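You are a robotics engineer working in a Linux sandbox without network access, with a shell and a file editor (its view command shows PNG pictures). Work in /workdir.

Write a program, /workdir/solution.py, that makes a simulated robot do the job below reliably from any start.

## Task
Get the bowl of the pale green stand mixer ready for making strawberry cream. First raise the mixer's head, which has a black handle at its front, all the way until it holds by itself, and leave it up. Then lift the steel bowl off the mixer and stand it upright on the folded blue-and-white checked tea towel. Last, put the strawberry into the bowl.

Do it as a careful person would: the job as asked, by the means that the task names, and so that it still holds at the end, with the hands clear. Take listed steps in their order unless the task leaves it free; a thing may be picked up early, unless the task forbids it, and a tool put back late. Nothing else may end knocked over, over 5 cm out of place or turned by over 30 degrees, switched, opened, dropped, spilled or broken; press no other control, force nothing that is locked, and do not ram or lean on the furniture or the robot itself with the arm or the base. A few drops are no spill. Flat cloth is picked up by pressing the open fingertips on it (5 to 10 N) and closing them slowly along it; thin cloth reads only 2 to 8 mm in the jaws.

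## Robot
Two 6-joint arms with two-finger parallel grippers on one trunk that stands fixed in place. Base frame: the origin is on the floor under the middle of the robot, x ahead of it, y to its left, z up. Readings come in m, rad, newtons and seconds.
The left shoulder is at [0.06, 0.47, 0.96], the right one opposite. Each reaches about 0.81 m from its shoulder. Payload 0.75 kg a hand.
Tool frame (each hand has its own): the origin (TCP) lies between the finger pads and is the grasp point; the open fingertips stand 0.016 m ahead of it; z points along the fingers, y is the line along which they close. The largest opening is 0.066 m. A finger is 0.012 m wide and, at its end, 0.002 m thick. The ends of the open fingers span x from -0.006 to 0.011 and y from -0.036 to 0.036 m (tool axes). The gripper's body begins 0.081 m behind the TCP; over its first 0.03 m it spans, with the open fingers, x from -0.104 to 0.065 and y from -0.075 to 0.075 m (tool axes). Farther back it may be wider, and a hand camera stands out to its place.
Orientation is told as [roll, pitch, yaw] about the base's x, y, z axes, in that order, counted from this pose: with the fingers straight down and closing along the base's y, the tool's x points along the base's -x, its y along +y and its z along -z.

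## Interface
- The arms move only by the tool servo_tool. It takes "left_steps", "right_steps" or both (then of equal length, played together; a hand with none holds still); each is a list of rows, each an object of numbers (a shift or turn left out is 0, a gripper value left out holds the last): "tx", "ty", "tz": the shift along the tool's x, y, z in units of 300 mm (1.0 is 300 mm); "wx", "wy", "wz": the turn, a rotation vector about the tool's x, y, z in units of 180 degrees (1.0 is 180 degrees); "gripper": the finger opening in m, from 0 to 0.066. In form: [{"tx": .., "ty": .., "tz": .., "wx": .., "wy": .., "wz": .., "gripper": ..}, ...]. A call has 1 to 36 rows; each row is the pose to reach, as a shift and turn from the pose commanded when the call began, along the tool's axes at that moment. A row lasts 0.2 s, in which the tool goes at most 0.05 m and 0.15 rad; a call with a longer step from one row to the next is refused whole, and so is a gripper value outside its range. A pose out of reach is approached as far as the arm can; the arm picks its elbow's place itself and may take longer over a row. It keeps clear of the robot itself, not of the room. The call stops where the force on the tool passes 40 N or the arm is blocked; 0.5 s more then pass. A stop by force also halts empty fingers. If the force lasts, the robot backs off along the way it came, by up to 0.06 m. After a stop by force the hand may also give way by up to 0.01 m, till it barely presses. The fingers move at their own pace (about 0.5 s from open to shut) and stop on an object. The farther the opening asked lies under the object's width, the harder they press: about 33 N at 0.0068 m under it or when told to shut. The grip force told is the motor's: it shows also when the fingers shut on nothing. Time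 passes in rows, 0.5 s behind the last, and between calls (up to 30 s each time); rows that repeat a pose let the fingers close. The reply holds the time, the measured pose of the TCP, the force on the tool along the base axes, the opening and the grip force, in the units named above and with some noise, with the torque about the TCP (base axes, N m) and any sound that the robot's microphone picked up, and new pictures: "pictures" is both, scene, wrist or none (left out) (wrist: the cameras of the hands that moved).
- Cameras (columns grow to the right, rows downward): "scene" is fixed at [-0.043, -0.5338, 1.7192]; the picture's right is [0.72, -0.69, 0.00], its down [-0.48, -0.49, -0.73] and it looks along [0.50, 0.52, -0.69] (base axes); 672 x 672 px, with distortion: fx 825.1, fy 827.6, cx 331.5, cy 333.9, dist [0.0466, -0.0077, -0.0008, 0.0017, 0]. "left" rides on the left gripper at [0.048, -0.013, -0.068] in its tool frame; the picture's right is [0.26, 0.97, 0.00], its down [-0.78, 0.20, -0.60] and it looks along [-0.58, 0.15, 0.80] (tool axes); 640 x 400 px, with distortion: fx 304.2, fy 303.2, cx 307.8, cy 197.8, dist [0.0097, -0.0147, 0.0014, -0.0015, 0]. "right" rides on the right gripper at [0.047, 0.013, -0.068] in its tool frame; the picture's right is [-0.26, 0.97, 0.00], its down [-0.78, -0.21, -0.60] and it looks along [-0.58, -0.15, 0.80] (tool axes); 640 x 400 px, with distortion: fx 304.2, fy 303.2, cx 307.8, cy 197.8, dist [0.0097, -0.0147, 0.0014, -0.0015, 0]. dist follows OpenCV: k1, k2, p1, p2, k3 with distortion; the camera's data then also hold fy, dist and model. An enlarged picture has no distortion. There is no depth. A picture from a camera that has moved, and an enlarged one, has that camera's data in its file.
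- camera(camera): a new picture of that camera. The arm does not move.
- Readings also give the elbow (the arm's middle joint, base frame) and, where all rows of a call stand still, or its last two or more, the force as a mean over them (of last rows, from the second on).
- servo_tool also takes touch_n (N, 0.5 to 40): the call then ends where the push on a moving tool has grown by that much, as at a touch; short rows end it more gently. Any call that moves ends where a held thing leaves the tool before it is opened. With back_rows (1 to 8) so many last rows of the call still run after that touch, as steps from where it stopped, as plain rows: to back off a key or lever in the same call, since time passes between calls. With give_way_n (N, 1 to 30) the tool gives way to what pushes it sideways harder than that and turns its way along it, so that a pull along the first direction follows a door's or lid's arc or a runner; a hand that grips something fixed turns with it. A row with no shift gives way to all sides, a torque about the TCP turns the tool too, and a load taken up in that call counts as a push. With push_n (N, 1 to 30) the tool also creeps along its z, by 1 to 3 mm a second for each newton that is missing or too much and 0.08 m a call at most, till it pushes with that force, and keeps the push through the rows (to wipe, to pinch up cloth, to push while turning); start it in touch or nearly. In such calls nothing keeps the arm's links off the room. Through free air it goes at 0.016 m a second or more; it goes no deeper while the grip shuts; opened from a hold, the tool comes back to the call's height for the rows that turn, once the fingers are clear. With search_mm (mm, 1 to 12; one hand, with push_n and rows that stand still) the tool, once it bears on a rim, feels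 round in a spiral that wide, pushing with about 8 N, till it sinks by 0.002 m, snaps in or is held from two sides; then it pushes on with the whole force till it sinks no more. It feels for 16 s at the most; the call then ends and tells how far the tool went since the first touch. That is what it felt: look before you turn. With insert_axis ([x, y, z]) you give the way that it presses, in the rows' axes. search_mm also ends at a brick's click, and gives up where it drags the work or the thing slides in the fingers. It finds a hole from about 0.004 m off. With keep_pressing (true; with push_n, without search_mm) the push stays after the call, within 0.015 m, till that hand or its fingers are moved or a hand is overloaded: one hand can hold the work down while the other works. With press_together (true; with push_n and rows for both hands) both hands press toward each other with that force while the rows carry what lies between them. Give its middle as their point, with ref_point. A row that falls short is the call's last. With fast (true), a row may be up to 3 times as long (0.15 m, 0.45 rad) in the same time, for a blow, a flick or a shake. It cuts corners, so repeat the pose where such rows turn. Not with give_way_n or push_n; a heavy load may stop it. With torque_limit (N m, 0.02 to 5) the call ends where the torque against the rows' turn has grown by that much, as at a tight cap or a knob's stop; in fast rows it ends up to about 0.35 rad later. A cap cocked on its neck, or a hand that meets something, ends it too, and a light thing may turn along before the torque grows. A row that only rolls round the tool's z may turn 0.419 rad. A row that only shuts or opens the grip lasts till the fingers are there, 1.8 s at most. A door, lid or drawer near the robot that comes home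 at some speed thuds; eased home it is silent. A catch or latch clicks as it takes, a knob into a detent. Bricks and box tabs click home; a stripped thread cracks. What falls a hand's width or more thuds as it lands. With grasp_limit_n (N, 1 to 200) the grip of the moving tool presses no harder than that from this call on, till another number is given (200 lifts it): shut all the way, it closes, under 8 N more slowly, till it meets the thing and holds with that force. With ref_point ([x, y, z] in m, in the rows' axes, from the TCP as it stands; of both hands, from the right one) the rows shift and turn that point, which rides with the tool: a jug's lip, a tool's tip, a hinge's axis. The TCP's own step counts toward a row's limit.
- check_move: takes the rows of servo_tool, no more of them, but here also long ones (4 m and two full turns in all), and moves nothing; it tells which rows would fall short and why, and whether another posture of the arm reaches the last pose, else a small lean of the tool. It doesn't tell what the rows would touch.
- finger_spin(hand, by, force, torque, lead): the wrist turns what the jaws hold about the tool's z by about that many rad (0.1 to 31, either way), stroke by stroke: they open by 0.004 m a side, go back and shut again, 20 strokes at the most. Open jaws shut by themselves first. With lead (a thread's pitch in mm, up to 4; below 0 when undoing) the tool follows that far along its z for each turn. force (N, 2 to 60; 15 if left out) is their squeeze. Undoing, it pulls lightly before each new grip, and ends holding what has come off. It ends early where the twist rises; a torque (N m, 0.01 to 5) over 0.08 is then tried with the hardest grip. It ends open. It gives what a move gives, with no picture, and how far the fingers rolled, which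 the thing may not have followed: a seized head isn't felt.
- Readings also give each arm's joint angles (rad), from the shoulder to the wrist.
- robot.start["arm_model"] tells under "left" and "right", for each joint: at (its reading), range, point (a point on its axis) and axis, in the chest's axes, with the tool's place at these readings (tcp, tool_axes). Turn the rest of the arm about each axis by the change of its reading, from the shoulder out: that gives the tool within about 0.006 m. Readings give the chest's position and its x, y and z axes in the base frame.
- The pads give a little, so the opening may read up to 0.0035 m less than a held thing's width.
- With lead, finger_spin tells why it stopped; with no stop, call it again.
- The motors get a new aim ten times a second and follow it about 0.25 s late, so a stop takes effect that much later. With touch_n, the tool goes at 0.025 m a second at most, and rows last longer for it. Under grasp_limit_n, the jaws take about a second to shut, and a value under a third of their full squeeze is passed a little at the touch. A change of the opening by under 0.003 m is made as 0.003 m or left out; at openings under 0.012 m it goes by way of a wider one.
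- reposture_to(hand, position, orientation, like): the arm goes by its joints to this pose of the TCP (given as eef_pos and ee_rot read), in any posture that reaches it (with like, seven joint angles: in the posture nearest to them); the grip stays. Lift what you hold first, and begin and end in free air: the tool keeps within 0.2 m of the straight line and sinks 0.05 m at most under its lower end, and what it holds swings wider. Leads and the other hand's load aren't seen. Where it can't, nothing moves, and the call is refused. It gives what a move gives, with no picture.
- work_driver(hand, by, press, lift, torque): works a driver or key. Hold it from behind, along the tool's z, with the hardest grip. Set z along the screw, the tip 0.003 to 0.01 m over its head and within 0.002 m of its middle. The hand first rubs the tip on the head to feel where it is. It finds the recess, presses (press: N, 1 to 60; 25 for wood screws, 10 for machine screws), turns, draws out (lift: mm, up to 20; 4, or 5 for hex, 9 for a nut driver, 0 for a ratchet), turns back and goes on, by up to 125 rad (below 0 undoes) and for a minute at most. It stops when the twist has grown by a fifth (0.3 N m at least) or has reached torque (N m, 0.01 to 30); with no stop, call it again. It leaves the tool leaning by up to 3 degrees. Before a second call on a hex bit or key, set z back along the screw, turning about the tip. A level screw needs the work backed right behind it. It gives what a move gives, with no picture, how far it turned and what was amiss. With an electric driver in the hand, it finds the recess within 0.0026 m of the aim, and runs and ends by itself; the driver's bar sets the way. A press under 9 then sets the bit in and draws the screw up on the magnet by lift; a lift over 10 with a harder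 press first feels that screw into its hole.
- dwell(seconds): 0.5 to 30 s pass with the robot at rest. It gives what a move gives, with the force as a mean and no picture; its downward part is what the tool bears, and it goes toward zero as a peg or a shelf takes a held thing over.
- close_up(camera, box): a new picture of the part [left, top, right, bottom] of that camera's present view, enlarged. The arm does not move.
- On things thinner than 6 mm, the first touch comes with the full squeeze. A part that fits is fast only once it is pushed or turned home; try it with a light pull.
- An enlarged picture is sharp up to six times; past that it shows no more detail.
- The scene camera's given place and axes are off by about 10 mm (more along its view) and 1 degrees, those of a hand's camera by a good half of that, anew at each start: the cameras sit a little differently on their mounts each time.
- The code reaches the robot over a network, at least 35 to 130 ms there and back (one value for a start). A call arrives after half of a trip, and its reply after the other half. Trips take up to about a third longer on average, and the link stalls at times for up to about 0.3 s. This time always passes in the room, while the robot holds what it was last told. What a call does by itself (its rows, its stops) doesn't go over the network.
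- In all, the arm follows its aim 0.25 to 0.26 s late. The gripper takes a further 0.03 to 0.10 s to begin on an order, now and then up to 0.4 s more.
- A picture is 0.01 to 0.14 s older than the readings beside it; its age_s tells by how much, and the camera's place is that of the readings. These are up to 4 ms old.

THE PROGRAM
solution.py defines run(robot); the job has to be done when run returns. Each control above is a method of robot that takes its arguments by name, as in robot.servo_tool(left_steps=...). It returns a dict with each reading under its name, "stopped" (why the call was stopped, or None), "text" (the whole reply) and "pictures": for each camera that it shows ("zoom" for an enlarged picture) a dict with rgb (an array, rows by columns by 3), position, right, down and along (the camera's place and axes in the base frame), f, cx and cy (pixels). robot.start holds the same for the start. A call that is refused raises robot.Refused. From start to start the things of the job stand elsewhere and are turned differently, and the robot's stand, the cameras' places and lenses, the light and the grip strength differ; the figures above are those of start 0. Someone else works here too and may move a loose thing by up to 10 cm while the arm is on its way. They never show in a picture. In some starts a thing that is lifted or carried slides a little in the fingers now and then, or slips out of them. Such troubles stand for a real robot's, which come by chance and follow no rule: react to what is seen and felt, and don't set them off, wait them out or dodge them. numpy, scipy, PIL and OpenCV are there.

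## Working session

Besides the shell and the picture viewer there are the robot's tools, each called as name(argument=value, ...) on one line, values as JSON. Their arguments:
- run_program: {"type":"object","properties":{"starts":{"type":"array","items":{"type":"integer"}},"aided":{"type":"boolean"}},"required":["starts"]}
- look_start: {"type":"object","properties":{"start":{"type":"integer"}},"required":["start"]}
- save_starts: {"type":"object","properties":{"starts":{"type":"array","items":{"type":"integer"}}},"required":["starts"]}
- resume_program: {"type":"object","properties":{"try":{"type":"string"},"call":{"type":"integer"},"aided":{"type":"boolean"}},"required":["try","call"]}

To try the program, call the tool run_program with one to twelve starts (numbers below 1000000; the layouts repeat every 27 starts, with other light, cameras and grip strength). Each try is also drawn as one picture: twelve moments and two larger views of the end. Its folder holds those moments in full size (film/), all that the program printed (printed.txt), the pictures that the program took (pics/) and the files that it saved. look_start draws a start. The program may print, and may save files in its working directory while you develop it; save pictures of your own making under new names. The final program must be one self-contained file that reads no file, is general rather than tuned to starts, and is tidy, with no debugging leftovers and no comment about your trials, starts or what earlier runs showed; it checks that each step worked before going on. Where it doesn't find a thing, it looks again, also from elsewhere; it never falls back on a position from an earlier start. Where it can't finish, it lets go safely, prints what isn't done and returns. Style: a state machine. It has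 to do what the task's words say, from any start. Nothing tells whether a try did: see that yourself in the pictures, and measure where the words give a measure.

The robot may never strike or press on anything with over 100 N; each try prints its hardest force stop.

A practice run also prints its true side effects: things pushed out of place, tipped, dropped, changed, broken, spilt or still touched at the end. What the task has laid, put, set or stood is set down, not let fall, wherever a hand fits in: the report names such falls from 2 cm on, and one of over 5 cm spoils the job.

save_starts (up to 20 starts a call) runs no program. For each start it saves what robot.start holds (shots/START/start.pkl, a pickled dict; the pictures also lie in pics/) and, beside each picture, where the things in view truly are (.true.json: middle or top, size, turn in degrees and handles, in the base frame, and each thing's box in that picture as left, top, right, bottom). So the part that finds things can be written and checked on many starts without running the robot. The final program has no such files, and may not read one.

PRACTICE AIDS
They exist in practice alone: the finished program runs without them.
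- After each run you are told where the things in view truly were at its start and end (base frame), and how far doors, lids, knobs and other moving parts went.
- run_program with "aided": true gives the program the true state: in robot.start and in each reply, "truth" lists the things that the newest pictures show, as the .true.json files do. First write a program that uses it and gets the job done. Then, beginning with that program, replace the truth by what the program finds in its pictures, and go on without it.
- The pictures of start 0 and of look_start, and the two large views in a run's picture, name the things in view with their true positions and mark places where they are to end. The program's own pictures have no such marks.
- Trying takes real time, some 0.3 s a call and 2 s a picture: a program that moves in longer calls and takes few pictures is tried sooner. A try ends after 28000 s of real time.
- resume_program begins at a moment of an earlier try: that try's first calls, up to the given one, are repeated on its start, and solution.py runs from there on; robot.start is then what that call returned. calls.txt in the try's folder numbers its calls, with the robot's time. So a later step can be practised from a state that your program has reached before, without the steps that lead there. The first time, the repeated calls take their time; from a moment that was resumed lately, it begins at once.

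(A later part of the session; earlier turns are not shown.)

```bash
cd /workdir/dev; cat f_plan.py
```

```text
# ---------------------------------------------------------------- planning

FULL_STRETCH = 0.598
LEVER = 0.06
BOWL_LIFT, BERRY_GRIP_RISE, BERRY_DROP = 0.025, 0.005, 0.01
FINGER_SPLAY, WALL_SLOPE, BOWL_SAG = 5.5 * DEG, 3 * DEG, 7 * DEG
JOINT_COST = np.array([2, 2, 1.5, 0.7, 0.7, 0.4])


def between(a, b, pitch=0.012):
    """Poses on the straight way from a to b, without a."""
    step = gap(a, b)
    count = int(max(norm(step[:3]), 0.2 * norm(step[3:])) / pitch) + 1
    return [nudged(a, step * (k + 1) / count) for k in range(count)]


def along(tools, pitch=0.012):
    return [tools[0]] + [tool for a, b in zip(tools, tools[1:]) for tool in between(a, b, pitch)]


def backed(tool, distance):
    return shifted(tool, -distance * tool[:3, 2])


def overreach(arm, tool):
    """How far a pose lies beyond the arm's reach; negative within it."""
    return norm(backed(tool, HAND_LENGTH)[:3, 3] - arm.root[:3, 3]) - FULL_STRETCH


def within_reach(arm, tool):
    outward = unit(backed(tool, HAND_LENGTH)[:3, 3] - arm.root[:3, 3])
    return shifted(tool, -max(overreach(arm, tool), 0) * outward)


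def travel(a, b):
    return np.abs(a - b) @ JOINT_COST


def cheapest(options):
    """The option whose first item is least, or None."""
    return min(options, key=lambda option: option[0], default=None)


def leaning(bearing, tilt):
    """The hand pointing down, tilted toward a bearing, and closing level."""
    return tool_axes(heading(bearing) * np.sin(tilt) - UP * np.cos(tilt), heading(bearing + np.pi / 2))


def room_in_bowl(points):
    """How far points, given in the bowl's frame, lie inside its wall or above its rim."""
    radius, z = norm(points[..., :2], axis=-1), points[..., 2]
    walls = [((radius - r) * dz - (z - height) * dr) / np.hypot(dr, dz)
             for (r, height), (dr, dz) in zip(BOWL_WALL, np.diff(BOWL_WALL, axis=0))]
    return np.where(z < 0, np.min(walls, 0), np.hypot(np.maximum(BOWL_RADIUS - radius, 0), z))


def way_up(tool):
    """The way on which a hand leaves the strawberry's place, on the table or in the bowl."""
    higher = shifted(tool, 0.05 * UP)
    return [tool, higher, backed(higher, 0.1)]


def raising_direction(point):
    return unit(np.cross(point, [0, 1, 0]))


class HandleGrip:
    """A hold on the head's handle: on its bar from the front, or on its corner from the side."""

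    opening = 0.024

    def __init__(self, arm, side, first, last, flip):
        self.arm, self.side, self.first, self.last, self.flip = arm, side, first, last, flip
        bar, corner = (0.311, 0.008 * np.sign(arm.root[1, 3]), 0.056), (0.299, 0.029 * side, 0.056)
        self.point = self.home = np.array(corner if side else bar)

    def go_on_from(self, angle):
        """Counts from where the hand is now, but does not let a hold on the corner creep off it."""
        self.point = about_y(angle) @ self.arm.tool[:3, 3]
        if self.side:
            self.point = self.home + np.clip(self.point - self.home, [-0.003, -0.003, -1], [0.003, 0.003, 1])

    def tool(self, angle, lever=0.0):
        """The hand's pose at that angle of the head; lever tips its fingers toward the way the handle goes."""
        head = about_y(-angle)
        point = head @ self.point
        slant = self.first + (self.last - self.first) * angle / HEAD_TRAVEL
        if self.side:
            axes = head @ tool_axes([-np.sin(slant), -self.side * np.cos(slant), 0], self.flip * UP)
        else:
            pointing = unit((point - self.arm.root[:3, 3]) * FLAT) * np.cos(slant) + UP * np.sin(slant)
            axes = tool_axes(pointing, self.flip * np.cross(pointing, [0, 1, 0]))
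        return pose(point, turn(lever * np.cross(axes[:, 2], raising_direction(point))) @ axes)

    def arc(self, start, end, lever=0.0):
        angles = np.linspace(start, end, int(abs(end - start) / (2.5 * DEG)) + 2)
        return [within_reach(self.arm, self.tool(angle, lever)) for angle in angles]

    def way_out(self, world):
        self.point = about_y(world.angle) @ self.arm.tool[:3, 3]
        tool = self.tool(world.angle)
        return [tool, backed(tool, 0.04), shifted(backed(tool, 0.09), 0.02 * UP)]


class RimGrip:
    """A pinch on the bowl's wall at a bearing, the hand tilted along the rim and its inner finger a chord of the wall."""

    opening = 0.036
    DEPTH, CHORD = 0.048, 0.02

    def __init__(self, arm, bearing, tilt, flip):
        self.arm, self.bearing, self.tilt, self.flip = arm, bearing, tilt, flip
        self.lean = 0.0
        self.in_bowl = self.approach(0.0, BOWL_SAG)

    def approach(self, back, lean):
        """A pose in the bowl's frame on the way to the pinch: drawn back and leaning outward."""
        radial = heading(self.bearing)
        tangent = np.cross(UP, radial)
        upward = UP * np.cos(WALL_SLOPE + lean) + radial * np.sin(WALL_SLOPE + lean)
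        normal = np.cross(tangent, upward)
        on_wall = upward * np.cos(self.tilt) + tangent * np.sin(self.tilt)
        pointing = -on_wall * np.cos(FINGER_SPLAY) - normal * np.sin(FINGER_SPLAY)
        crossing = (BOWL_RADIUS - 0.002) * radial + tangent * self.CHORD * np.sin(self.tilt)
        tip = crossing - on_wall * (self.DEPTH - back)
        return pose(tip - 0.016 * pointing, tool_axes(pointing, self.flip * normal))

    def tool(self, bowl):
        """The hand's pose that holds the bowl so; it leans outward by as much as the bowl sags in the pinch."""
        return bowl @ self.in_bowl

    def bowl(self):
        """Where the held bowl is."""
        return self.arm.tool @ inv(self.in_bowl)

    def way_in(self, bowl):
        return [bowl @ self.approach(self.DEPTH + above, share * self.lean)
                for above, share in ((0.07, 1), (0.02, 1), (-0.015, 0.5), (-self.DEPTH, 0))]

    def way_out(self, world):
        return self.way_in(self.arm.tool @ inv(self.approach(0.0, 0.0)))[::-1]


class BerryGrip:
    """A light hold on the strawberry, the pose in which it is to be put down and a posture above that."""

    opening = 0.046

    def __init__(self, arm, axes, goal, above):
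        self.arm, self.axes, self.goal, self.above = arm, axes, goal, above

    def tool(self, berry):
        return pose(berry + UP * BERRY_GRIP_RISE, self.axes)

    def way_out(self, world):
        return way_up(self.arm.tool)


class Planner:
    def __init__(self, world, arms):
        self.world, self.arms = world, arms
        self.chance = np.random.default_rng(0)

    def hand_room(self, tool, opening=OPEN, world=None, **touching):
        """The hand's least distance from the things; the fingers may touch what is named as False."""
        world = world or self.world
        tips = placed(tool, fingers(opening).reshape(-1, 3))
        return min(world.clearance(placed(tool, HAND_BODY)).min(), world.clearance(tips, **touching).min())

    def room(self, arm, q, opening=OPEN, world=None, **touching):
        """The same for the whole arm, which also keeps off the other arm and the robot's stand."""
        tool, line = arm.parts(q)
        other = next(a for a in self.arms.values() if a is not arm)
        other_tool, other_line = other.parts(other.joints)
        mine = np.vstack([line, placed(tool, HAND_BODY[::7]), tool[:3, 3]])
        theirs = np.vstack([other_line, placed(other_tool, HAND_BODY[::7]), other_tool[:3, 3]])
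        apart = norm(mine[:, None] - theirs, axis=2).min() - 2 * LINK_RADIUS
        local = placed(inv(arm.root), mine[4:])
        off_stand = np.maximum(local[:, 0] - 0.13, local[:, 2] + 0.1).min()
        links = (world or self.world).clearance(line).min() - LINK_RADIUS
        return min(self.hand_room(tool, opening, world, **touching), links, apart, off_stand)

    def route(self, arm, goal, margin=0.04):
        """Joint angles that lead to the goal through free air, or None."""
        start = arm.joints
        ends = [(q, self.room(arm, q, arm.opening)) for q in (start, goal)]

        def free(a, b):
            steps = np.linspace(a, b, int(travel(a, b) / 0.12) + 3)[1:-1]
            for q in self.chance.permutation(steps):
                needed = min(margin, *[room - 0.004 + 0.03 * travel(q, end) for end, room in ends])
                if self.room(arm, q, arm.opening) < needed:
                    return False
            return True

        if free(start, goal):
            return [goal]
        stray = np.array([0.3, 0.35, 0.35, 0.4, 0.5, 0.4])
        ways = [[start + (goal - start) * share + self.chance.normal(size=6) * stray * self.chance.uniform(0.2, 1.5)
                 for share in shares] for shares in [(0.5,), (0.2,), (0.8,), (0.1, 0.9), (0, 1)] * 150]
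        ways = [way + [goal] for way in ways if (np.array(way) > JOINT_LOW).all() and (np.array(way) < JOINT_HIGH).all()]
        for way in sorted(ways, key=lambda way: sum(map(travel, [start] + way, way))):
            if all(self.room(arm, q, arm.opening) > margin for q in way[:-1]) and all(map(free, [start] + way, way)):
                return way
        return None

    def viewpoints(self, arm, target, distance, margin):
        """Joint angles from which the hand's camera has the target between the fingers, the nearest first."""
        ray = unit([0, -0.25, 1])
        sight = tool_axes(ray, np.array([0.0, 1, 0]))
        options = []
        slopes = (70, 85) if self.world.bowl_hull.distance(target) < -0.01 else (35, 50, 65, 80)
        for bearing, slope, roll in itertools.product(range(0, 360, 20), slopes, range(0, 360, 30)):
            outward = heading(bearing * DEG) * np.cos(slope * DEG) + UP * np.sin(slope * DEG)
            axes = tool_axes(-outward, heading(bearing * DEG + np.pi / 2)) @ about_z(roll * DEG) @ sight.T
            options += arm.postures(pose(target + distance * outward, axes) @ inv(arm.mount))
        for q in sorted(options, key=lambda q: travel(q, arm.joints) + 3 * max(0.4 - abs(q[4]), 0)):
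            if self.room(arm, q) > margin:
                yield q

    def handle_grip(self):
        """The best hold for raising the head from where it is, with the posture to start from."""
        worlds = [copy.copy(self.world) for _ in range(4)]
        for world, angle in zip(worlds, np.linspace(self.world.angle, HEAD_TRAVEL, 4)):
            world.set_head(angle)
        styles = [(0, first, last) for first in (-30, -15, 0) for last in range(-30, 25, 5) if last >= first]
        styles += [(side, slant, slant) for side in (1, -1) for slant in (0, 5, 10, 15, 20)]
        best = (-np.inf, None, None)
        for arm, (side, first, last), flip in itertools.product(self.arms.values(), styles, (1, -1)):
            grip = HandleGrip(arm, side, first * DEG, last * DEG, flip)
            tools = [grip.tool(world.angle) for world in worlds]
            beyond = max(overreach(arm, tool) for tool in tools)
            if beyond > 0.012 or (not side and max(abs(tool[1, 2]) for tool in tools) > 0.6):
                continue
            room = min(self.hand_room(tools[0], 0.04, handle=False),
                       *[self.hand_room(tool, 0.02, world, handle=False) for tool, world in zip(tools, worlds)])
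            for q in arm.postures(backed(tools[0], 0.09)):
                path = arm.trace(tools[:1] + grip.arc(self.world.angle, HEAD_TRAVEL), q)
                if path is not None:
                    score = (min(room, 0.012) - 0.15 * max(beyond + 0.08, 0) - 0.004 * abs(side)
                             - 0.0005 * (travel(arm.joints, q) + sum(map(travel, path, path[1:]))))
                    best = max(best, (score, grip, q), key=lambda option: option[0])
        if best[1] is None:
            raise Trouble("no hand reaches the head's handle")
        return best[1:]

    def bowl_ways(self, goal):
        """Ways for the bowl from where it is to above a goal: straight, and round the mixer's column and beater."""
        first, last = (pose(bowl[:3, 3] * FLAT + UP * (SEAT[2] + BOWL_LIFT), bowl[:3, :3]) for bowl in (self.world.bowl, goal))
        for corners in ((), ((0.2, 0.8),), ((-0.2, 0.05), (-0.2, 0.5), (0.3, 0.9))):
            yield along([first] + [nudged(first, gap(first, last) * [x, y, 0, y, y, y]) for x, y in corners] + [last], 0.03)

    def bowl_goals(self, grip, turns):
        """For each turn of the bowl, how badly a grip stands it on the towel, and where."""
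        spot = self.world.towel[:3, 3] + UP * (TOWEL_HEIGHT + BOWL_HEIGHT)
        for yaw in turns * DEG:
            goal = pose(spot, about_z(azimuth(self.world.bowl[:3, 0]) + yaw))
            tool = grip.tool(goal)
            beyond = overreach(grip.arm, tool)
            short = max(beyond + 0.018, 0)
            yield (short + 0.15 * max(beyond + 0.07, 0) + 0.004 * abs(yaw),
                   shifted(goal, short * unit((grip.arm.root[:3, 3] - tool[:3, 3]) * FLAT)))

    def carrying(self, grip, goal, q):
        """The best way to carry the bowl to a goal from a posture at its rim, after its cost; or None."""
        emptied, body = self.world.with_bowl(shifted(goal, UP)), np.vstack([BOWL[:60], BOWL_HANDLE])
        best = (np.inf, None)
        for way in self.bowl_ways(goal):
            room = emptied.clearance(np.vstack([placed(bowl, body) for bowl in way]), foot=False, table=False).min()
            path = room > 0.005 and grip.arm.trace([within_reach(grip.arm, grip.tool(bowl)) for bowl in way + [goal]], q)
            if path:
                room = min(room, *[self.room(grip.arm, posture, 0.01, emptied) for posture in path])
                cost = max(0.022 - room, 0) + 0.001 * sum(map(travel, [q] + path, path)) + 0.1 * (room < 0.005)
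                best = cheapest([best, (cost, way)])
        return best

    def rim_entry(self, grip):
        """Sets the lean with which the hand best gets to its pinch; gives the room on that way."""
        options = []
        for grip.lean in np.array([0, 15, 30]) * DEG:
            way = along(grip.way_in(self.world.bowl), 0.025)
            room = min(self.hand_room(tool, grip.opening, bowl=False) for tool in way)
            options.append((min(room, 0.015) - 0.006 * grip.lean, room, grip.lean))
        _, room, grip.lean = max(options)
        return room

    def rim_grip(self):
        """The best pinch for taking the bowl to the towel: the grip, the posture to start from and the bowl's goal."""
        bowl, options = self.world.bowl, []
        for arm, bearing, tilt, flip in itertools.product(self.arms.values(), range(0, 360, 15), range(-60, 61, 10), (1, -1)):
            grip = RimGrip(arm, bearing * DEG, tilt * DEG, flip)
            tool = bowl @ grip.approach(0.0, 0.0)
            beyond = overreach(arm, tool)
            if abs(bearing - 90) > 35 and beyond < -0.015 and arm.postures(tool):
                room = self.hand_room(tool, grip.opening, bowl=False)
                strain = 0.6 * max(beyond + 0.09, 0) + 0.015 * grip.tilt ** 2 + max(0.015 - room, 0)
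                options += [(strain + cost, grip, goal) for cost, goal in self.bowl_goals(grip, np.arange(-90, 91, 15)) if room > 0.005]
        best, entries = (np.inf, None, None, None), {}
        for cost, grip, goal in sorted(options, key=lambda option: option[0])[:1500]:
            if cost + 0.008 > best[0]:
                break
            if grip not in entries:
                entries[grip] = self.rim_entry(grip)
            way = grip.way_in(bowl)
            for q in grip.arm.postures(way[0]) if entries[grip] > 0.005 else ():
                path = grip.arm.trace(way, q)
                if path is not None and self.room(grip.arm, q) > 0.015:
                    total = (cost + max(0.012 - entries[grip], 0) + 0.001 * travel(grip.arm.joints, q)
                             + self.carrying(grip, goal, path[-1])[0])
                    best = cheapest([best, (total, grip, q, goal)])
        if best[1] is None:
            raise Trouble("no hand can take the bowl to the towel")
        return best[1:]

    def berry_picks(self, arm, berry):
        """Poses of the hand that hold the strawberry at a place on the table: each one's cost, and a posture before it."""
        tips = fingers(OPEN).reshape(-1, 3)
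        for bearing, tilt in itertools.product(np.arange(0, 360, 15) * DEG, np.array([0, 15, 30, 40, 50]) * DEG):
            for roll in (0, np.pi) if tilt else (0,):
                tool = pose(berry + UP * BERRY_GRIP_RISE, leaning(bearing, tilt) @ about_z(roll))
                way = [backed(tool, 0.1), backed(tool, 0.05)] + way_up(tool)[:2]
                beyond = max(overreach(arm, place) for place in way)
                if beyond > -0.008:
                    continue
                points = np.vstack([placed(place, np.vstack([HAND_BODY, tips])) for place in way])
                room = min(self.world.clearance(np.maximum(points, [-9, -9, TABLE + 0.012]), berry=False, table=False).min(),
                           2 * (placed(tool, HAND_BODY)[:, 2].min() - TABLE))
                for q in arm.postures(way[0]) if room > 0.008 else ():
                    if arm.trace(way, q) is not None and self.room(arm, q) > 0.015:
                        yield (0.3 * max(beyond + 0.09, 0) + 0.015 * tilt ** 2 + max(0.035 - room, 0)
                               + 0.002 * travel(arm.joints, q) + 0.02 * max(0.3 - abs(q[4]), 0)), tool, q

    def berry_drops(self, arm):
        """Poses that hold the strawberry just over the bowl's floor: each one's cost, and a posture above it."""
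        shifts = lattice((-0.048, 0.048), (-0.048, 0.048), (0, 0), 0.008)
        height = BERRY_HEIGHT / 2 + BERRY_GRIP_RISE + BERRY_DROP - BOWL_DEPTH
        shifts = shifts[norm(shifts, axis=1) < 0.049] + UP * height
        tips = fingers(BerryGrip.opening).reshape(-1, 3)

        def room_at(axes, places):
            body, fingertips = (room_in_bowl(part @ axes.T + places[:, None]).min(1) for part in (FINE_HAND_BODY, tips))
            return np.minimum(body, fingertips + 0.008)

        outward = azimuth(self.world.bowl[:3, 3] - arm.root[:3, 3])
        leans = [(0, 0)] + list(itertools.product(range(-60, 61, 30), (10, 17, 24, 31, 38)))
        for (bearing, tilt), roll in itertools.product(np.array(leans) * DEG, np.arange(0, 360, 30) * DEG):
            axes = leaning(outward + bearing, tilt) @ about_z(roll)
            shift = shifts[(np.minimum(room_at(axes, shifts), 0.02) - 0.03 * norm(shifts[:, :2], axis=1)).argmax()]
            room = room_at(axes, np.array([place[:3, 3] for place in along(way_up(pose(shift, axes)), 0.02)])).min()
            way = way_up(pose(self.world.bowl[:3, 3] + shift, axes))[::-1]
            beyond = max(overreach(arm, place) for place in way)
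            for q in arm.postures(way[0]) if beyond < -0.008 and room > 0.005 else ():
                if arm.trace(along(way, 0.04), q) is not None and self.room(arm, q, 0.03) > 0.02:
                    strain = 0.1 * max(beyond + 0.07, 0) + 0.02 * max(0.3 - abs(q[4]), 0)
                    yield strain + 2 * (0.02 - min(room, 0.02)), way[-1], q

    def berry_grip(self):
        """The best hold on the strawberry and the posture to start from.

        It is bound for the bowl, or for a place on the table from which the other hand can take it there.
        """
        berry, options = self.world.berry, []
        picks = {arm: list(self.berry_picks(arm, berry)) for arm in self.arms.values()}
        drops = {arm: list(self.berry_drops(arm)) for arm in self.arms.values()}
        for arm, other in itertools.permutations(self.arms.values()):
            for (pick_cost, tool, q), (drop_cost, goal, above) in itertools.product(picks[arm], drops[arm]):
                options.append((pick_cost + drop_cost + 0.002 * travel(q, above), arm, tool, q, goal, above))
            for share in np.arange(0.1, 0.8, 0.1) if picks[arm] and drops[other] and not picks[other] else ():
                spot = berry + share * (self.world.towel[:3, 3] - berry) * FLAT
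                onward, down = (cheapest(self.berry_picks(hand, spot)) for hand in (other, arm))
                if onward and down and self.world.level_under(spot, 0.035) == TABLE:
                    (cost, tool, q), goal = cheapest(picks[arm]), shifted(down[1], UP * 0.003)
                    options.append((0.1 + cost + down[0] + onward[0], arm, tool, q, goal, down[2]))
        if not options:
            raise Trouble("no hand can take the strawberry to the bowl")
        _, arm, tool, q, goal, above = cheapest(options)
        return BerryGrip(arm, tool[:3, :3], goal, above), q
```

```bash
cd /workdir/dev; cat g_job.py
```

```text
# ---------------------------------------------------------------- the job

STEPS = {"head": "raising the mixer's head", "bowl": "standing the bowl on the towel",
         "berry": "putting the strawberry into the bowl"}
MOST_TRIES, MOST_TROUBLES = 7, 25
MIXER = ("head", "handle", "foot")
LANDMARKS = MIXER + ("rim",)
HEAD_UP, HEAD_HOLDS = 46.5 * DEG, 44 * DEG
BOWL_CENTRED, BOWL_ON_TOWEL, BOWL_TILT = 0.02, 0.04, 6 * DEG
BERRY_FORCE = 3.5
LOOKOUTS = np.array([(0.0, -0.3, 1.5, 0, 1.1, 0), (0.6, -0.3, 1.5, 0, 0.9, 0), (1.0, -0.3, 1.5, 0, 1.1, 0)])


def first_found(results):
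    return next((result for result in results if result is not None), None)


class Job:
    """A state machine: each state is a method that gives the next state.

    The checks of the three steps lead one to the next. They are gone through after each step and after any trouble.
    """

    def __init__(self, robot):
        self.robot = robot
        self.estimate, self.world = Estimate(), World()
        self.arms = {side: Arm(robot, side, self.estimate) for side in ("left", "right")}
        self.planner = Planner(self.world, self.arms)
        self.hold = self.goal = None
        self.tries = dict.fromkeys(STEPS, 0)
        self.done = set()

    # Looking

    def picture(self, name):
        return self.robot.camera(camera=name)["pictures"][name]

    def view(self, name, picture=None):
        """A view through a camera, and that camera's pose as a function of the estimate."""
        picture = picture or self.picture(name)
        given = camera_pose(picture)
        occluders = [points for side, arm in self.arms.items() if side != name for points in arm.silhouettes()]
        if name == "scene":
            def camera(estimate):
                return estimate.base @ estimate.with_error(name, given)
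        else:
            arm = self.arms[name]
            reading, root = arm.reading, pose(arm.shoulder)
            mount = inv(root @ linkage(reading)[2]) @ given
            occluders += list(placed(arm.tool, fingers(arm.opening, FINGER_WEDGE)))

            def camera(estimate):
                return estimate.base @ root @ linkage(reading + estimate[name])[2] @ estimate.with_error(name, mount)
        return View(picture, camera(self.estimate), occluders), camera

    def calibrate_camera(self, arm, picture):
        """Finds how a hand's camera sits on its mount from where it sees the fingers."""
        wedges = [Solid(points) for points in fingers(arm.opening, FINGER_WEDGE)]

        def outlines(view):
            rows = np.vstack([wedge.outline(view.eye, 0.002) for wedge in wedges])
            return {"fingers": ("any", rows[rows[:, 0, 2] > -0.03])}

        fit, after = self.estimate.fit(View(picture, arm.mount), lambda estimate: estimate.with_error(arm.side, arm.mount),
                                       outlines, (0.0005, 0.002))
        arm.calibrated = fit.holds("fingers", 40, 0.75)
        if arm.calibrated:
            self.estimate.adopt(after)

    def look(self, name, things=LANDMARKS):
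        """Takes a picture and corrects the estimate by the known things in it; gives the view and if that worked."""
        picture = self.picture(name)
        if name != "scene" and not self.arms[name].calibrated and self.arms[name].opening > OPEN - 0.003:
            self.calibrate_camera(self.arms[name], picture)
        self.estimate.loosen("mixer" if name == "scene" else name, 0.05 if name == "scene" else 0.1)
        view, camera = self.view(name, picture)
        fit, after = self.estimate.fit(view, camera, self.world.outlines(*things), (0.001, 0.002 if name == "scene" else 0.004))
        if not (fit.holds(None, 22, 0.55) or fit.holds("rim", 14, 0.75)):
            return view, False
        self.estimate.adopt(after)
        return fit.view, True

    def locate_mixer(self, name, picture=None):
        """Looks for the shut mixer anywhere in a picture, and for the towel and the strawberry round it."""
        view, camera = self.view(name, picture)

        def tried(guess):
            self.estimate.guess_mixer(guess)
            return self.estimate.fit(view, camera, self.world.outlines(*LANDMARKS), (0.001, 0.002))

        def support(option):
            fit = option[0]
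            return sum(fit.found.values()) * (fit.holds("head", 40, 0.6) and fit.holds("rim", 15, 0.65))

        best = max(map(tried, mixer_guesses(view, self.world)), key=support, default=None)
        if not best or not support(best):
            self.estimate.guess_mixer(pose())
            return False
        fit, after = tried(inv(best[1].base))
        self.estimate.adopt(after)
        self.world.towel = find_towel(fit.view, self.world)
        self.world.berry = find_berry(fit.view, self.world)
        return True

    def inspect(self, arm, target, distance, things=LANDMARKS, tries=3, margin=0.09):
        """Looks at a target with a hand's camera, from one place after another."""
        eyes = []
        for q in itertools.islice(self.planner.viewpoints(arm, target, distance, margin), 150):
            eye = (arm.tool_at(q) @ arm.mount)[:3, 3]
            if all(norm(eye - other) > 0.4 * distance for other in eyes):
                eyes.append(eye)
                if self.planner.route(arm, q):
                    self.go(arm, q)
                    yield self.look(arm.side, things)
                if len(eyes) == tries:
                    return

    def search(self, finder, targets, things=LANDMARKS):
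        """What a finder makes out: in the scene camera, then there with the arms away, then in the hands' cameras."""
        def views():
            yield self.look("scene", things)[0]
            if self.park(*self.arms.values()):
                yield self.look("scene", things)[0]
            for target in targets:
                for arm in sorted(self.arms.values(), key=lambda arm: norm(arm.root[:3, 3] - target)):
                    self.park(self.other(arm))
                    for view, _ in self.inspect(arm, target, 0.35, things, tries=2):
                        yield view

        return first_found(finder(view, self.world) for view in views())

    def get_bearings(self, arm, target):
        """Shows the mixer or its bowl to a hand's camera, so that this arm knows where it is."""
        self.park(self.other(arm))
        if not any(seen for _, seen in self.inspect(arm, target, 0.3)):
            raise Trouble(f"the {arm.side} hand's camera does not make out the mixer")
        arm.oriented = True

    # Moving

    def other(self, arm):
        return next(other for other in self.arms.values() if other is not arm)

    def settle(self, arm, goal, tolerance=0.003, **options):
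        """Takes up what the soft joints have fallen short of a goal."""
        for _ in range(3):
            if norm(gap(arm.tool, arm.tool_at(goal)) * np.repeat([1, 0.1], 3)) < tolerance:
                return
            arm.play([goal], **options)

    def go(self, arm, goal, margin=0.04, pace=1.0):
        """Goes to a posture through free air."""
        for _ in range(5):
            way = self.planner.route(arm, goal, margin)
            if way is None:
                raise Trouble(f"the {arm.side} arm has no free way")
            if arm.play(way, pace) and np.abs(arm.joints - goal).max() < 0.15:
                return
        raise Trouble(f"the {arm.side} arm does not get through")

    def park(self, *arms):
        """Brings arms back to where they rested at first; True if one had to move."""
        away = [arm for arm in arms if np.abs(arm.reading - arm.rest).max() > 0.15]
        for arm in away:
            self.go(arm, arm.rest + self.estimate[arm.side])
        return bool(away)

    def slide(self, arm, tools, pace=0.5, tolerance=0.003, **options):
        """Follows a run of poses that begins about where the hand is."""
        tools = [within_reach(arm, tool) for tool in along(tools)]
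        for _ in range(8):
            path = arm.trace(tools, arm.joints)
            if path is None:
                raise Trouble(f"the {arm.side} arm cannot follow its way")
            if arm.play(path[1:] or path, pace, **options):
                return self.settle(arm, path[-1], tolerance, **options)
            if arm.joints[2] > arm.straight:
                break
            tools = tools[np.argmin([norm(gap(arm.tool, tool)[:3]) for tool in tools]):]
        raise Trouble(f"the {arm.side} arm was stopped")

    def let_go(self):
        """Opens the hand that is at a thing and draws it back the way it came."""
        grip, arm = self.hold, self.hold.arm
        self.hold, arm.least_opening = None, 0.0
        arm.unload()
        arm.straight = STRAIGHT_ELBOW
        arm.open(grip.opening)
        for _ in range(2):
            with contextlib.suppress(Trouble):
                self.slide(arm, grip.way_out(self.world), 0.3, 0.02, hold_tip=True)
                break
        arm.open()

    def attempt(self, step, state):
        """The first state of a step that is not done, as long as it has tries left."""
        self.done.discard(step)
        self.tries[step] += 1
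        return state if self.tries[step] <= MOST_TRIES else self.finish

    def give_up(self, step, reason):
        print(reason)
        self.done.discard(step)
        return self.finish

    # States: finding the mixer

    def find_mixer(self):
        for side, arm in self.arms.items():
            self.calibrate_camera(arm, self.robot.start["pictures"][side])
        if self.locate_mixer("scene", self.robot.start["pictures"]["scene"]):
            return self.attempt("head", self.grasp_handle)
        for arm in self.arms.values():
            for lookout in LOOKOUTS:
                arm.play([lookout])
                if self.locate_mixer("scene") or self.locate_mixer(arm.side):
                    return self.attempt("head", self.grasp_handle)
            arm.play([arm.rest])
        print("The mixer was not found.")
        return self.report

    # States: the head

    def check_head(self):
        angle = self.search(find_head, [placed(self.world.head_pose, [0.2, 0, 0])], ("rim", "foot"))
        if angle is None:
            return self.give_up("head", "The mixer's head cannot be made out.")
        self.world.set_head(np.clip(angle, 0, HEAD_TRAVEL))
        if angle < (HEAD_HOLDS if "head" in self.done or self.tries["head"] > 3 else HEAD_UP):
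            return self.attempt("head", self.grasp_handle)
        self.done.add("head")
        return self.check_bowl

    def grasp_handle(self):
        self.get_bearings(self.planner.handle_grip()[0].arm, placed(self.world.head_pose, [0.27, 0, 0]))
        grip, start = self.planner.handle_grip()
        arm, tool = grip.arm, grip.tool(self.world.angle)
        self.go(arm, start)
        self.look(arm.side)
        self.hold = grip
        self.slide(arm, [backed(tool, 0.09), backed(tool, 0.045)])
        self.look(arm.side)
        arm.open(0.04)
        self.slide(arm, [backed(tool, 0.045), backed(tool, 0.03)])
        self.slide(arm, [backed(tool, 0.03), tool], pace=0.3)
        if not arm.grasp(0.003, 0.018):
            raise Trouble("the fingers missed the handle")
        return self.raise_head

    def push_handle(self, step, lever=0.0):
        """Carries the held handle on by a step, the arm bearing against it along its arc only."""
        grip, arm, angle = self.hold, self.hold.arm, self.world.angle
        grip.go_on_from(angle)
        path = arm.trace(grip.arc(angle, angle + step, lever), arm.joints)
        if path is None:
            return
        arm.direct_load(raising_direction(arm.tool[:3, 3]), 0.062)
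        arm.sag[2] -= 0.0002 * max(arm.stretching_force - 5, 0)
        if not arm.play(path[1:], 0.25, loaded=True, hold_tip=True):
            arm.load *= 0.4

    def renew_hold(self):
        """Takes the handle, which has slid deep into the jaws, with the fingertips again."""
        arm = self.hold.arm
        arm.unload()
        arm.open(0.018)
        self.slide(arm, [arm.tool, backed(arm.tool, 0.012)], 0.3, 0.006, hold_tip=True)
        if not arm.grasp(0.003, 0.018):
            raise Trouble("the fingers missed the handle")

    def raise_head(self):
        """Where the shoulder is too weak for the head, the wrist levers it up and the shoulder follows unloaded."""
        grip, arm = self.hold, self.hold.arm
        on_pads = arm.opening

        def ahead():
            """How far the handle lies ahead of the grasp point: the jaws widen toward the palm."""
            return np.interp(on_pads - arm.opening, [0.0008, 0.0027, 0.0046], [0.009, 0.002, -0.006])

        def handle_angle():
            return azimuth(backed(arm.tool, -ahead())[[0, 2], 3])

        zero = handle_angle() - self.world.angle
        step, stalls, levering, renewed = 2 * DEG, 0, bool(grip.side), bool(grip.side)
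        for _ in range(80):
            before = self.world.angle
            if levering:
                self.push_handle(0, -LEVER)
                step = np.clip(HEAD_TRAVEL + DEG - before, 1.5 * DEG, 4.6 * DEG)
            self.push_handle(step, LEVER * levering)
            self.world.set_head(np.clip(handle_angle() - zero, 0, HEAD_TRAVEL))
            gain, left = self.world.angle - before, HEAD_TRAVEL - self.world.angle
            stalls = stalls + 1 if gain < (0.5 if levering else 0.2) * DEG else 0
            if left < 0.3 * DEG or stalls > (1 - levering if left < 2.5 * DEG else 14):
                break
            if 3 * DEG < left < 9 * DEG and ahead() < 0.003 and not renewed:
                self.renew_hold()
                renewed = True
            levering = bool(grip.side) or (left > HEAD_TRAVEL / 2 and (levering or stalls > 7))
            step = np.clip(1.2 * gain, 1.2 * DEG, 5 * DEG if left > 12 * DEG else 2 * DEG)
        self.let_go()
        return self.check_head

    # States: the bowl

    def check_bowl(self):
        world = self.world
        if world.towel is None or world.off_towel(world.bowl[:3, 3]) > TOWEL_SIDE / 2:
            known = [] if world.towel is None else [world.towel[:3, 3]]
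            world.towel = self.search(find_towel, known + list(ROUND_MIXER), MIXER)
            if world.towel is None:
                return self.give_up("bowl", "The towel was not found.")
        found = self.search(find_bowl_and_towel, [world.bowl[:3, 3], world.towel[:3, 3]], MIXER)
        if found is None:
            return self.give_up("bowl", "The bowl was not found standing upright.")
        bowl, world.towel = found
        world.set_bowl(bowl)
        allowed = BOWL_ON_TOWEL if "bowl" in self.done or self.tries["bowl"] > 3 else BOWL_CENTRED
        if world.off_towel(placed(bowl, -BOWL_HEIGHT * UP)) > allowed or bowl[2, 2] < np.cos(BOWL_TILT):
            return self.attempt("bowl", self.grasp_bowl)
        self.done.add("bowl")
        return self.finish if "berry" in self.done else self.check_berry

    def grasp_bowl(self):
        grip, start, self.goal = self.planner.rim_grip()
        if not grip.arm.oriented:
            self.get_bearings(grip.arm, self.world.bowl[:3, 3])
            grip, start, self.goal = self.planner.rim_grip()
        arm, way = grip.arm, grip.way_in(self.world.bowl)
        self.park(self.other(arm))
        self.go(arm, start)
        if not self.look(arm.side, ("rim", "foot"))[1]:
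            raise Trouble("the bowl's rim is not where it was")
        self.hold = grip
        self.slide(arm, way[:2])
        arm.open(grip.opening)
        self.slide(arm, way[1:], pace=0.4)
        if not arm.grasp(0.0012, 0.014):
            raise Trouble("the fingers missed the bowl's rim")
        return self.carry_bowl

    def move_bowl(self, way, tolerance):
        """Carries the held bowl through some poses, in short parts so that the arm keeps up with its load."""
        for first in range(0, len(way) - 1, 3):
            tools = [self.hold.tool(bowl) for bowl in way[first:first + 4]]
            self.slide(self.hold.arm, tools, 0.4, tolerance if first + 4 >= len(way) else 0.015)

    def carry_bowl(self):
        grip, arm = self.hold, self.hold.arm
        way = self.planner.carrying(grip, self.goal, arm.joints)[1]
        if way is None:
            raise Trouble("the bowl has no free way")
        arm.take_up(placed(inv(grip.in_bowl), -UP * BOWL_HEIGHT / 2))
        self.move_bowl([grip.bowl(), way[0]], 0.007)
        if grip.bowl()[2, 3] < way[0][2, 3] - 0.018:
            raise Trouble("the bowl does not come up")
        self.move_bowl(way, 0.01)
        return self.aim_bowl

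    def aim_bowl(self):
        """Sees how the bowl hangs and where the towel is by now, and brings the bowl upright over it."""
        grip, arm, world = self.hold, self.hold.arm, self.world
        world.set_bowl(grip.bowl())
        view, _ = self.look("scene", MIXER)
        hanging = fit_bowl(view, world, world.bowl, [0.004] * 3 + [0.1] * 3, arm.tool[:3, 3])
        if hanging is not None:
            world.set_bowl(hanging)
            grip.in_bowl = inv(hanging) @ arm.tool
        towel = find_towel(view, world)
        if towel is not None:
            world.towel = towel
        self.goal = cheapest(self.planner.bowl_goals(grip, np.arange(-30, 31, 5)))[1]
        way = self.planner.carrying(grip, self.goal, arm.joints)[1]
        if way is not None:
            self.move_bowl([world.bowl] + way[1:-1] + [shifted(self.goal, UP * BOWL_LIFT)], 0.005)
        return self.stand_bowl

    def stand_bowl(self):
        """Lowers the held bowl till it stands, and lets go of it."""
        grip, arm, world = self.hold, self.hold.arm, self.world
        bowl, tool = grip.bowl(), arm.tool
        height = bowl[2, 3] - BOWL_HEIGHT - world.level_under(bowl[:3, 3], 0.04)
        self.slide(arm, [tool, shifted(tool, -UP * height)], 0.25, 1.0)
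        arm.put_down()
        self.slide(arm, [arm.tool, shifted(tool, -UP * (height + 0.004))], 0.25, 1.0, loaded=True)
        world.set_bowl(grip.bowl())
        self.let_go()
        return self.check_head

    # States: the strawberry

    def check_berry(self):
        world, berry = self.world, None
        inside = placed(world.bowl, -UP * (BOWL_DEPTH - BERRY_HEIGHT / 2))
        known = [] if world.berry is None else [world.berry]
        if known and world.in_bowl(world.berry):
            arm = min(self.arms.values(), key=lambda arm: norm(arm.tool[:3, 3] - inside))
            berry = first_found(find_berry(view, world) for view, _ in self.inspect(arm, inside, 0.3, tries=2))
        world.berry = berry if berry is not None else self.search(find_berry, known + [inside] + list(ROUND_MIXER))
        if world.berry is None:
            return self.give_up("berry", "The strawberry was not found.")
        if not world.in_bowl(world.berry):
            return self.attempt("berry", self.grasp_berry)
        self.done.add("berry")
        self.park(*self.arms.values())
        return self.check_head

    def follow_berry(self, view):
        """Takes the strawberry's place from a view, if it still lies about where it was."""
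        berry = find_berry(view, self.world)
        if berry is None or norm(berry - self.world.berry) > 0.025:
            raise Trouble("the strawberry is not where it was")
        self.world.berry = berry

    def grasp_berry(self):
        world = self.world
        grip, start = self.planner.berry_grip()
        if not grip.arm.oriented:
            self.get_bearings(grip.arm, world.bowl[:3, 3])
            grip, start = self.planner.berry_grip()
        arm = grip.arm
        self.park(self.other(arm))
        self.go(arm, start)
        self.follow_berry(self.look(arm.side)[0])
        self.hold = grip
        self.slide(arm, [arm.tool, backed(grip.tool(world.berry), 0.045)])
        self.follow_berry(self.view(arm.side)[0])
        self.slide(arm, [arm.tool, backed(grip.tool(world.berry), 0.035), grip.tool(world.berry)], 0.3)
        if not arm.grasp(0.018, 0.045, BERRY_FORCE):
            raise Trouble("the fingers missed the strawberry")
        return self.carry_berry

    def carry_berry(self):
        grip, arm, world = self.hold, self.hold.arm, self.world
        self.slide(arm, grip.way_out(world), 0.4, 0.02)
        world.berry = None
        self.go(arm, grip.above, 0.03, 0.6)
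        if world.in_bowl(grip.goal[:3, 3]) and not self.look(arm.side)[1]:
            bowl = find_bowl(self.look("scene", MIXER)[0], world)
            if bowl is not None:
                grip.goal = shifted(grip.goal, (bowl - world.bowl)[:3, 3] * FLAT)
                world.set_bowl(bowl)
        top, higher, goal = way_up(grip.goal)[::-1]
        self.slide(arm, [arm.tool, top, higher])
        self.slide(arm, [higher, goal], 0.35, 0.005)
        return self.release_berry

    def release_berry(self):
        self.world.berry = self.hold.arm.tool[:3, 3]
        self.let_go()
        return self.check_berry

    # States: trouble and the end

    def recover(self):
        """Puts down what is held and frees the hand."""
        grip, world = self.hold, self.world
        if grip is None:
            return self.check_head
        arm, tool = grip.arm, grip.arm.tool
        holding, arm.least_opening = arm.least_opening > 0, 0.0
        if isinstance(grip, RimGrip) and arm.burden is not None:
            if holding:
                return self.stand_bowl
            world.set_bowl(grip.bowl())
        if isinstance(grip, BerryGrip) and holding:
            inside = world.in_bowl(tool[:3, 3])
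            floor = world.bowl[2, 3] - BOWL_DEPTH if inside else world.level_under(tool[:3, 3], 0.04)
            self.slide(arm, [tool, shifted(tool, UP * (floor + BERRY_HEIGHT - tool[2, 3]))], 0.3, 0.01)
            return self.release_berry
        self.let_go()
        return self.check_head

    def finish(self):
        for arm in self.arms.values():
            with contextlib.suppress(Trouble):
                self.park(arm)
        return self.report

    def report(self):
        undone = [words for step, words in STEPS.items() if step not in self.done]
        print("Not done: " + "; ".join(undone) + "." if undone else "Done.")

    def perform(self, state):
        return state()

    def run(self):
        state, troubles = self.find_mixer, 0
        while state:
            try:
                state = self.perform(state)
            except Trouble as trouble:
                print(f"Trouble: {trouble}.")
                troubles += 1
                if not self.tries["head"] or troubles > MOST_TROUBLES + 2:
                    state = self.report
                else:
                    state = self.recover if troubles < MOST_TROUBLES or self.hold else self.finish


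def run(robot):
    Job(robot).run()
```

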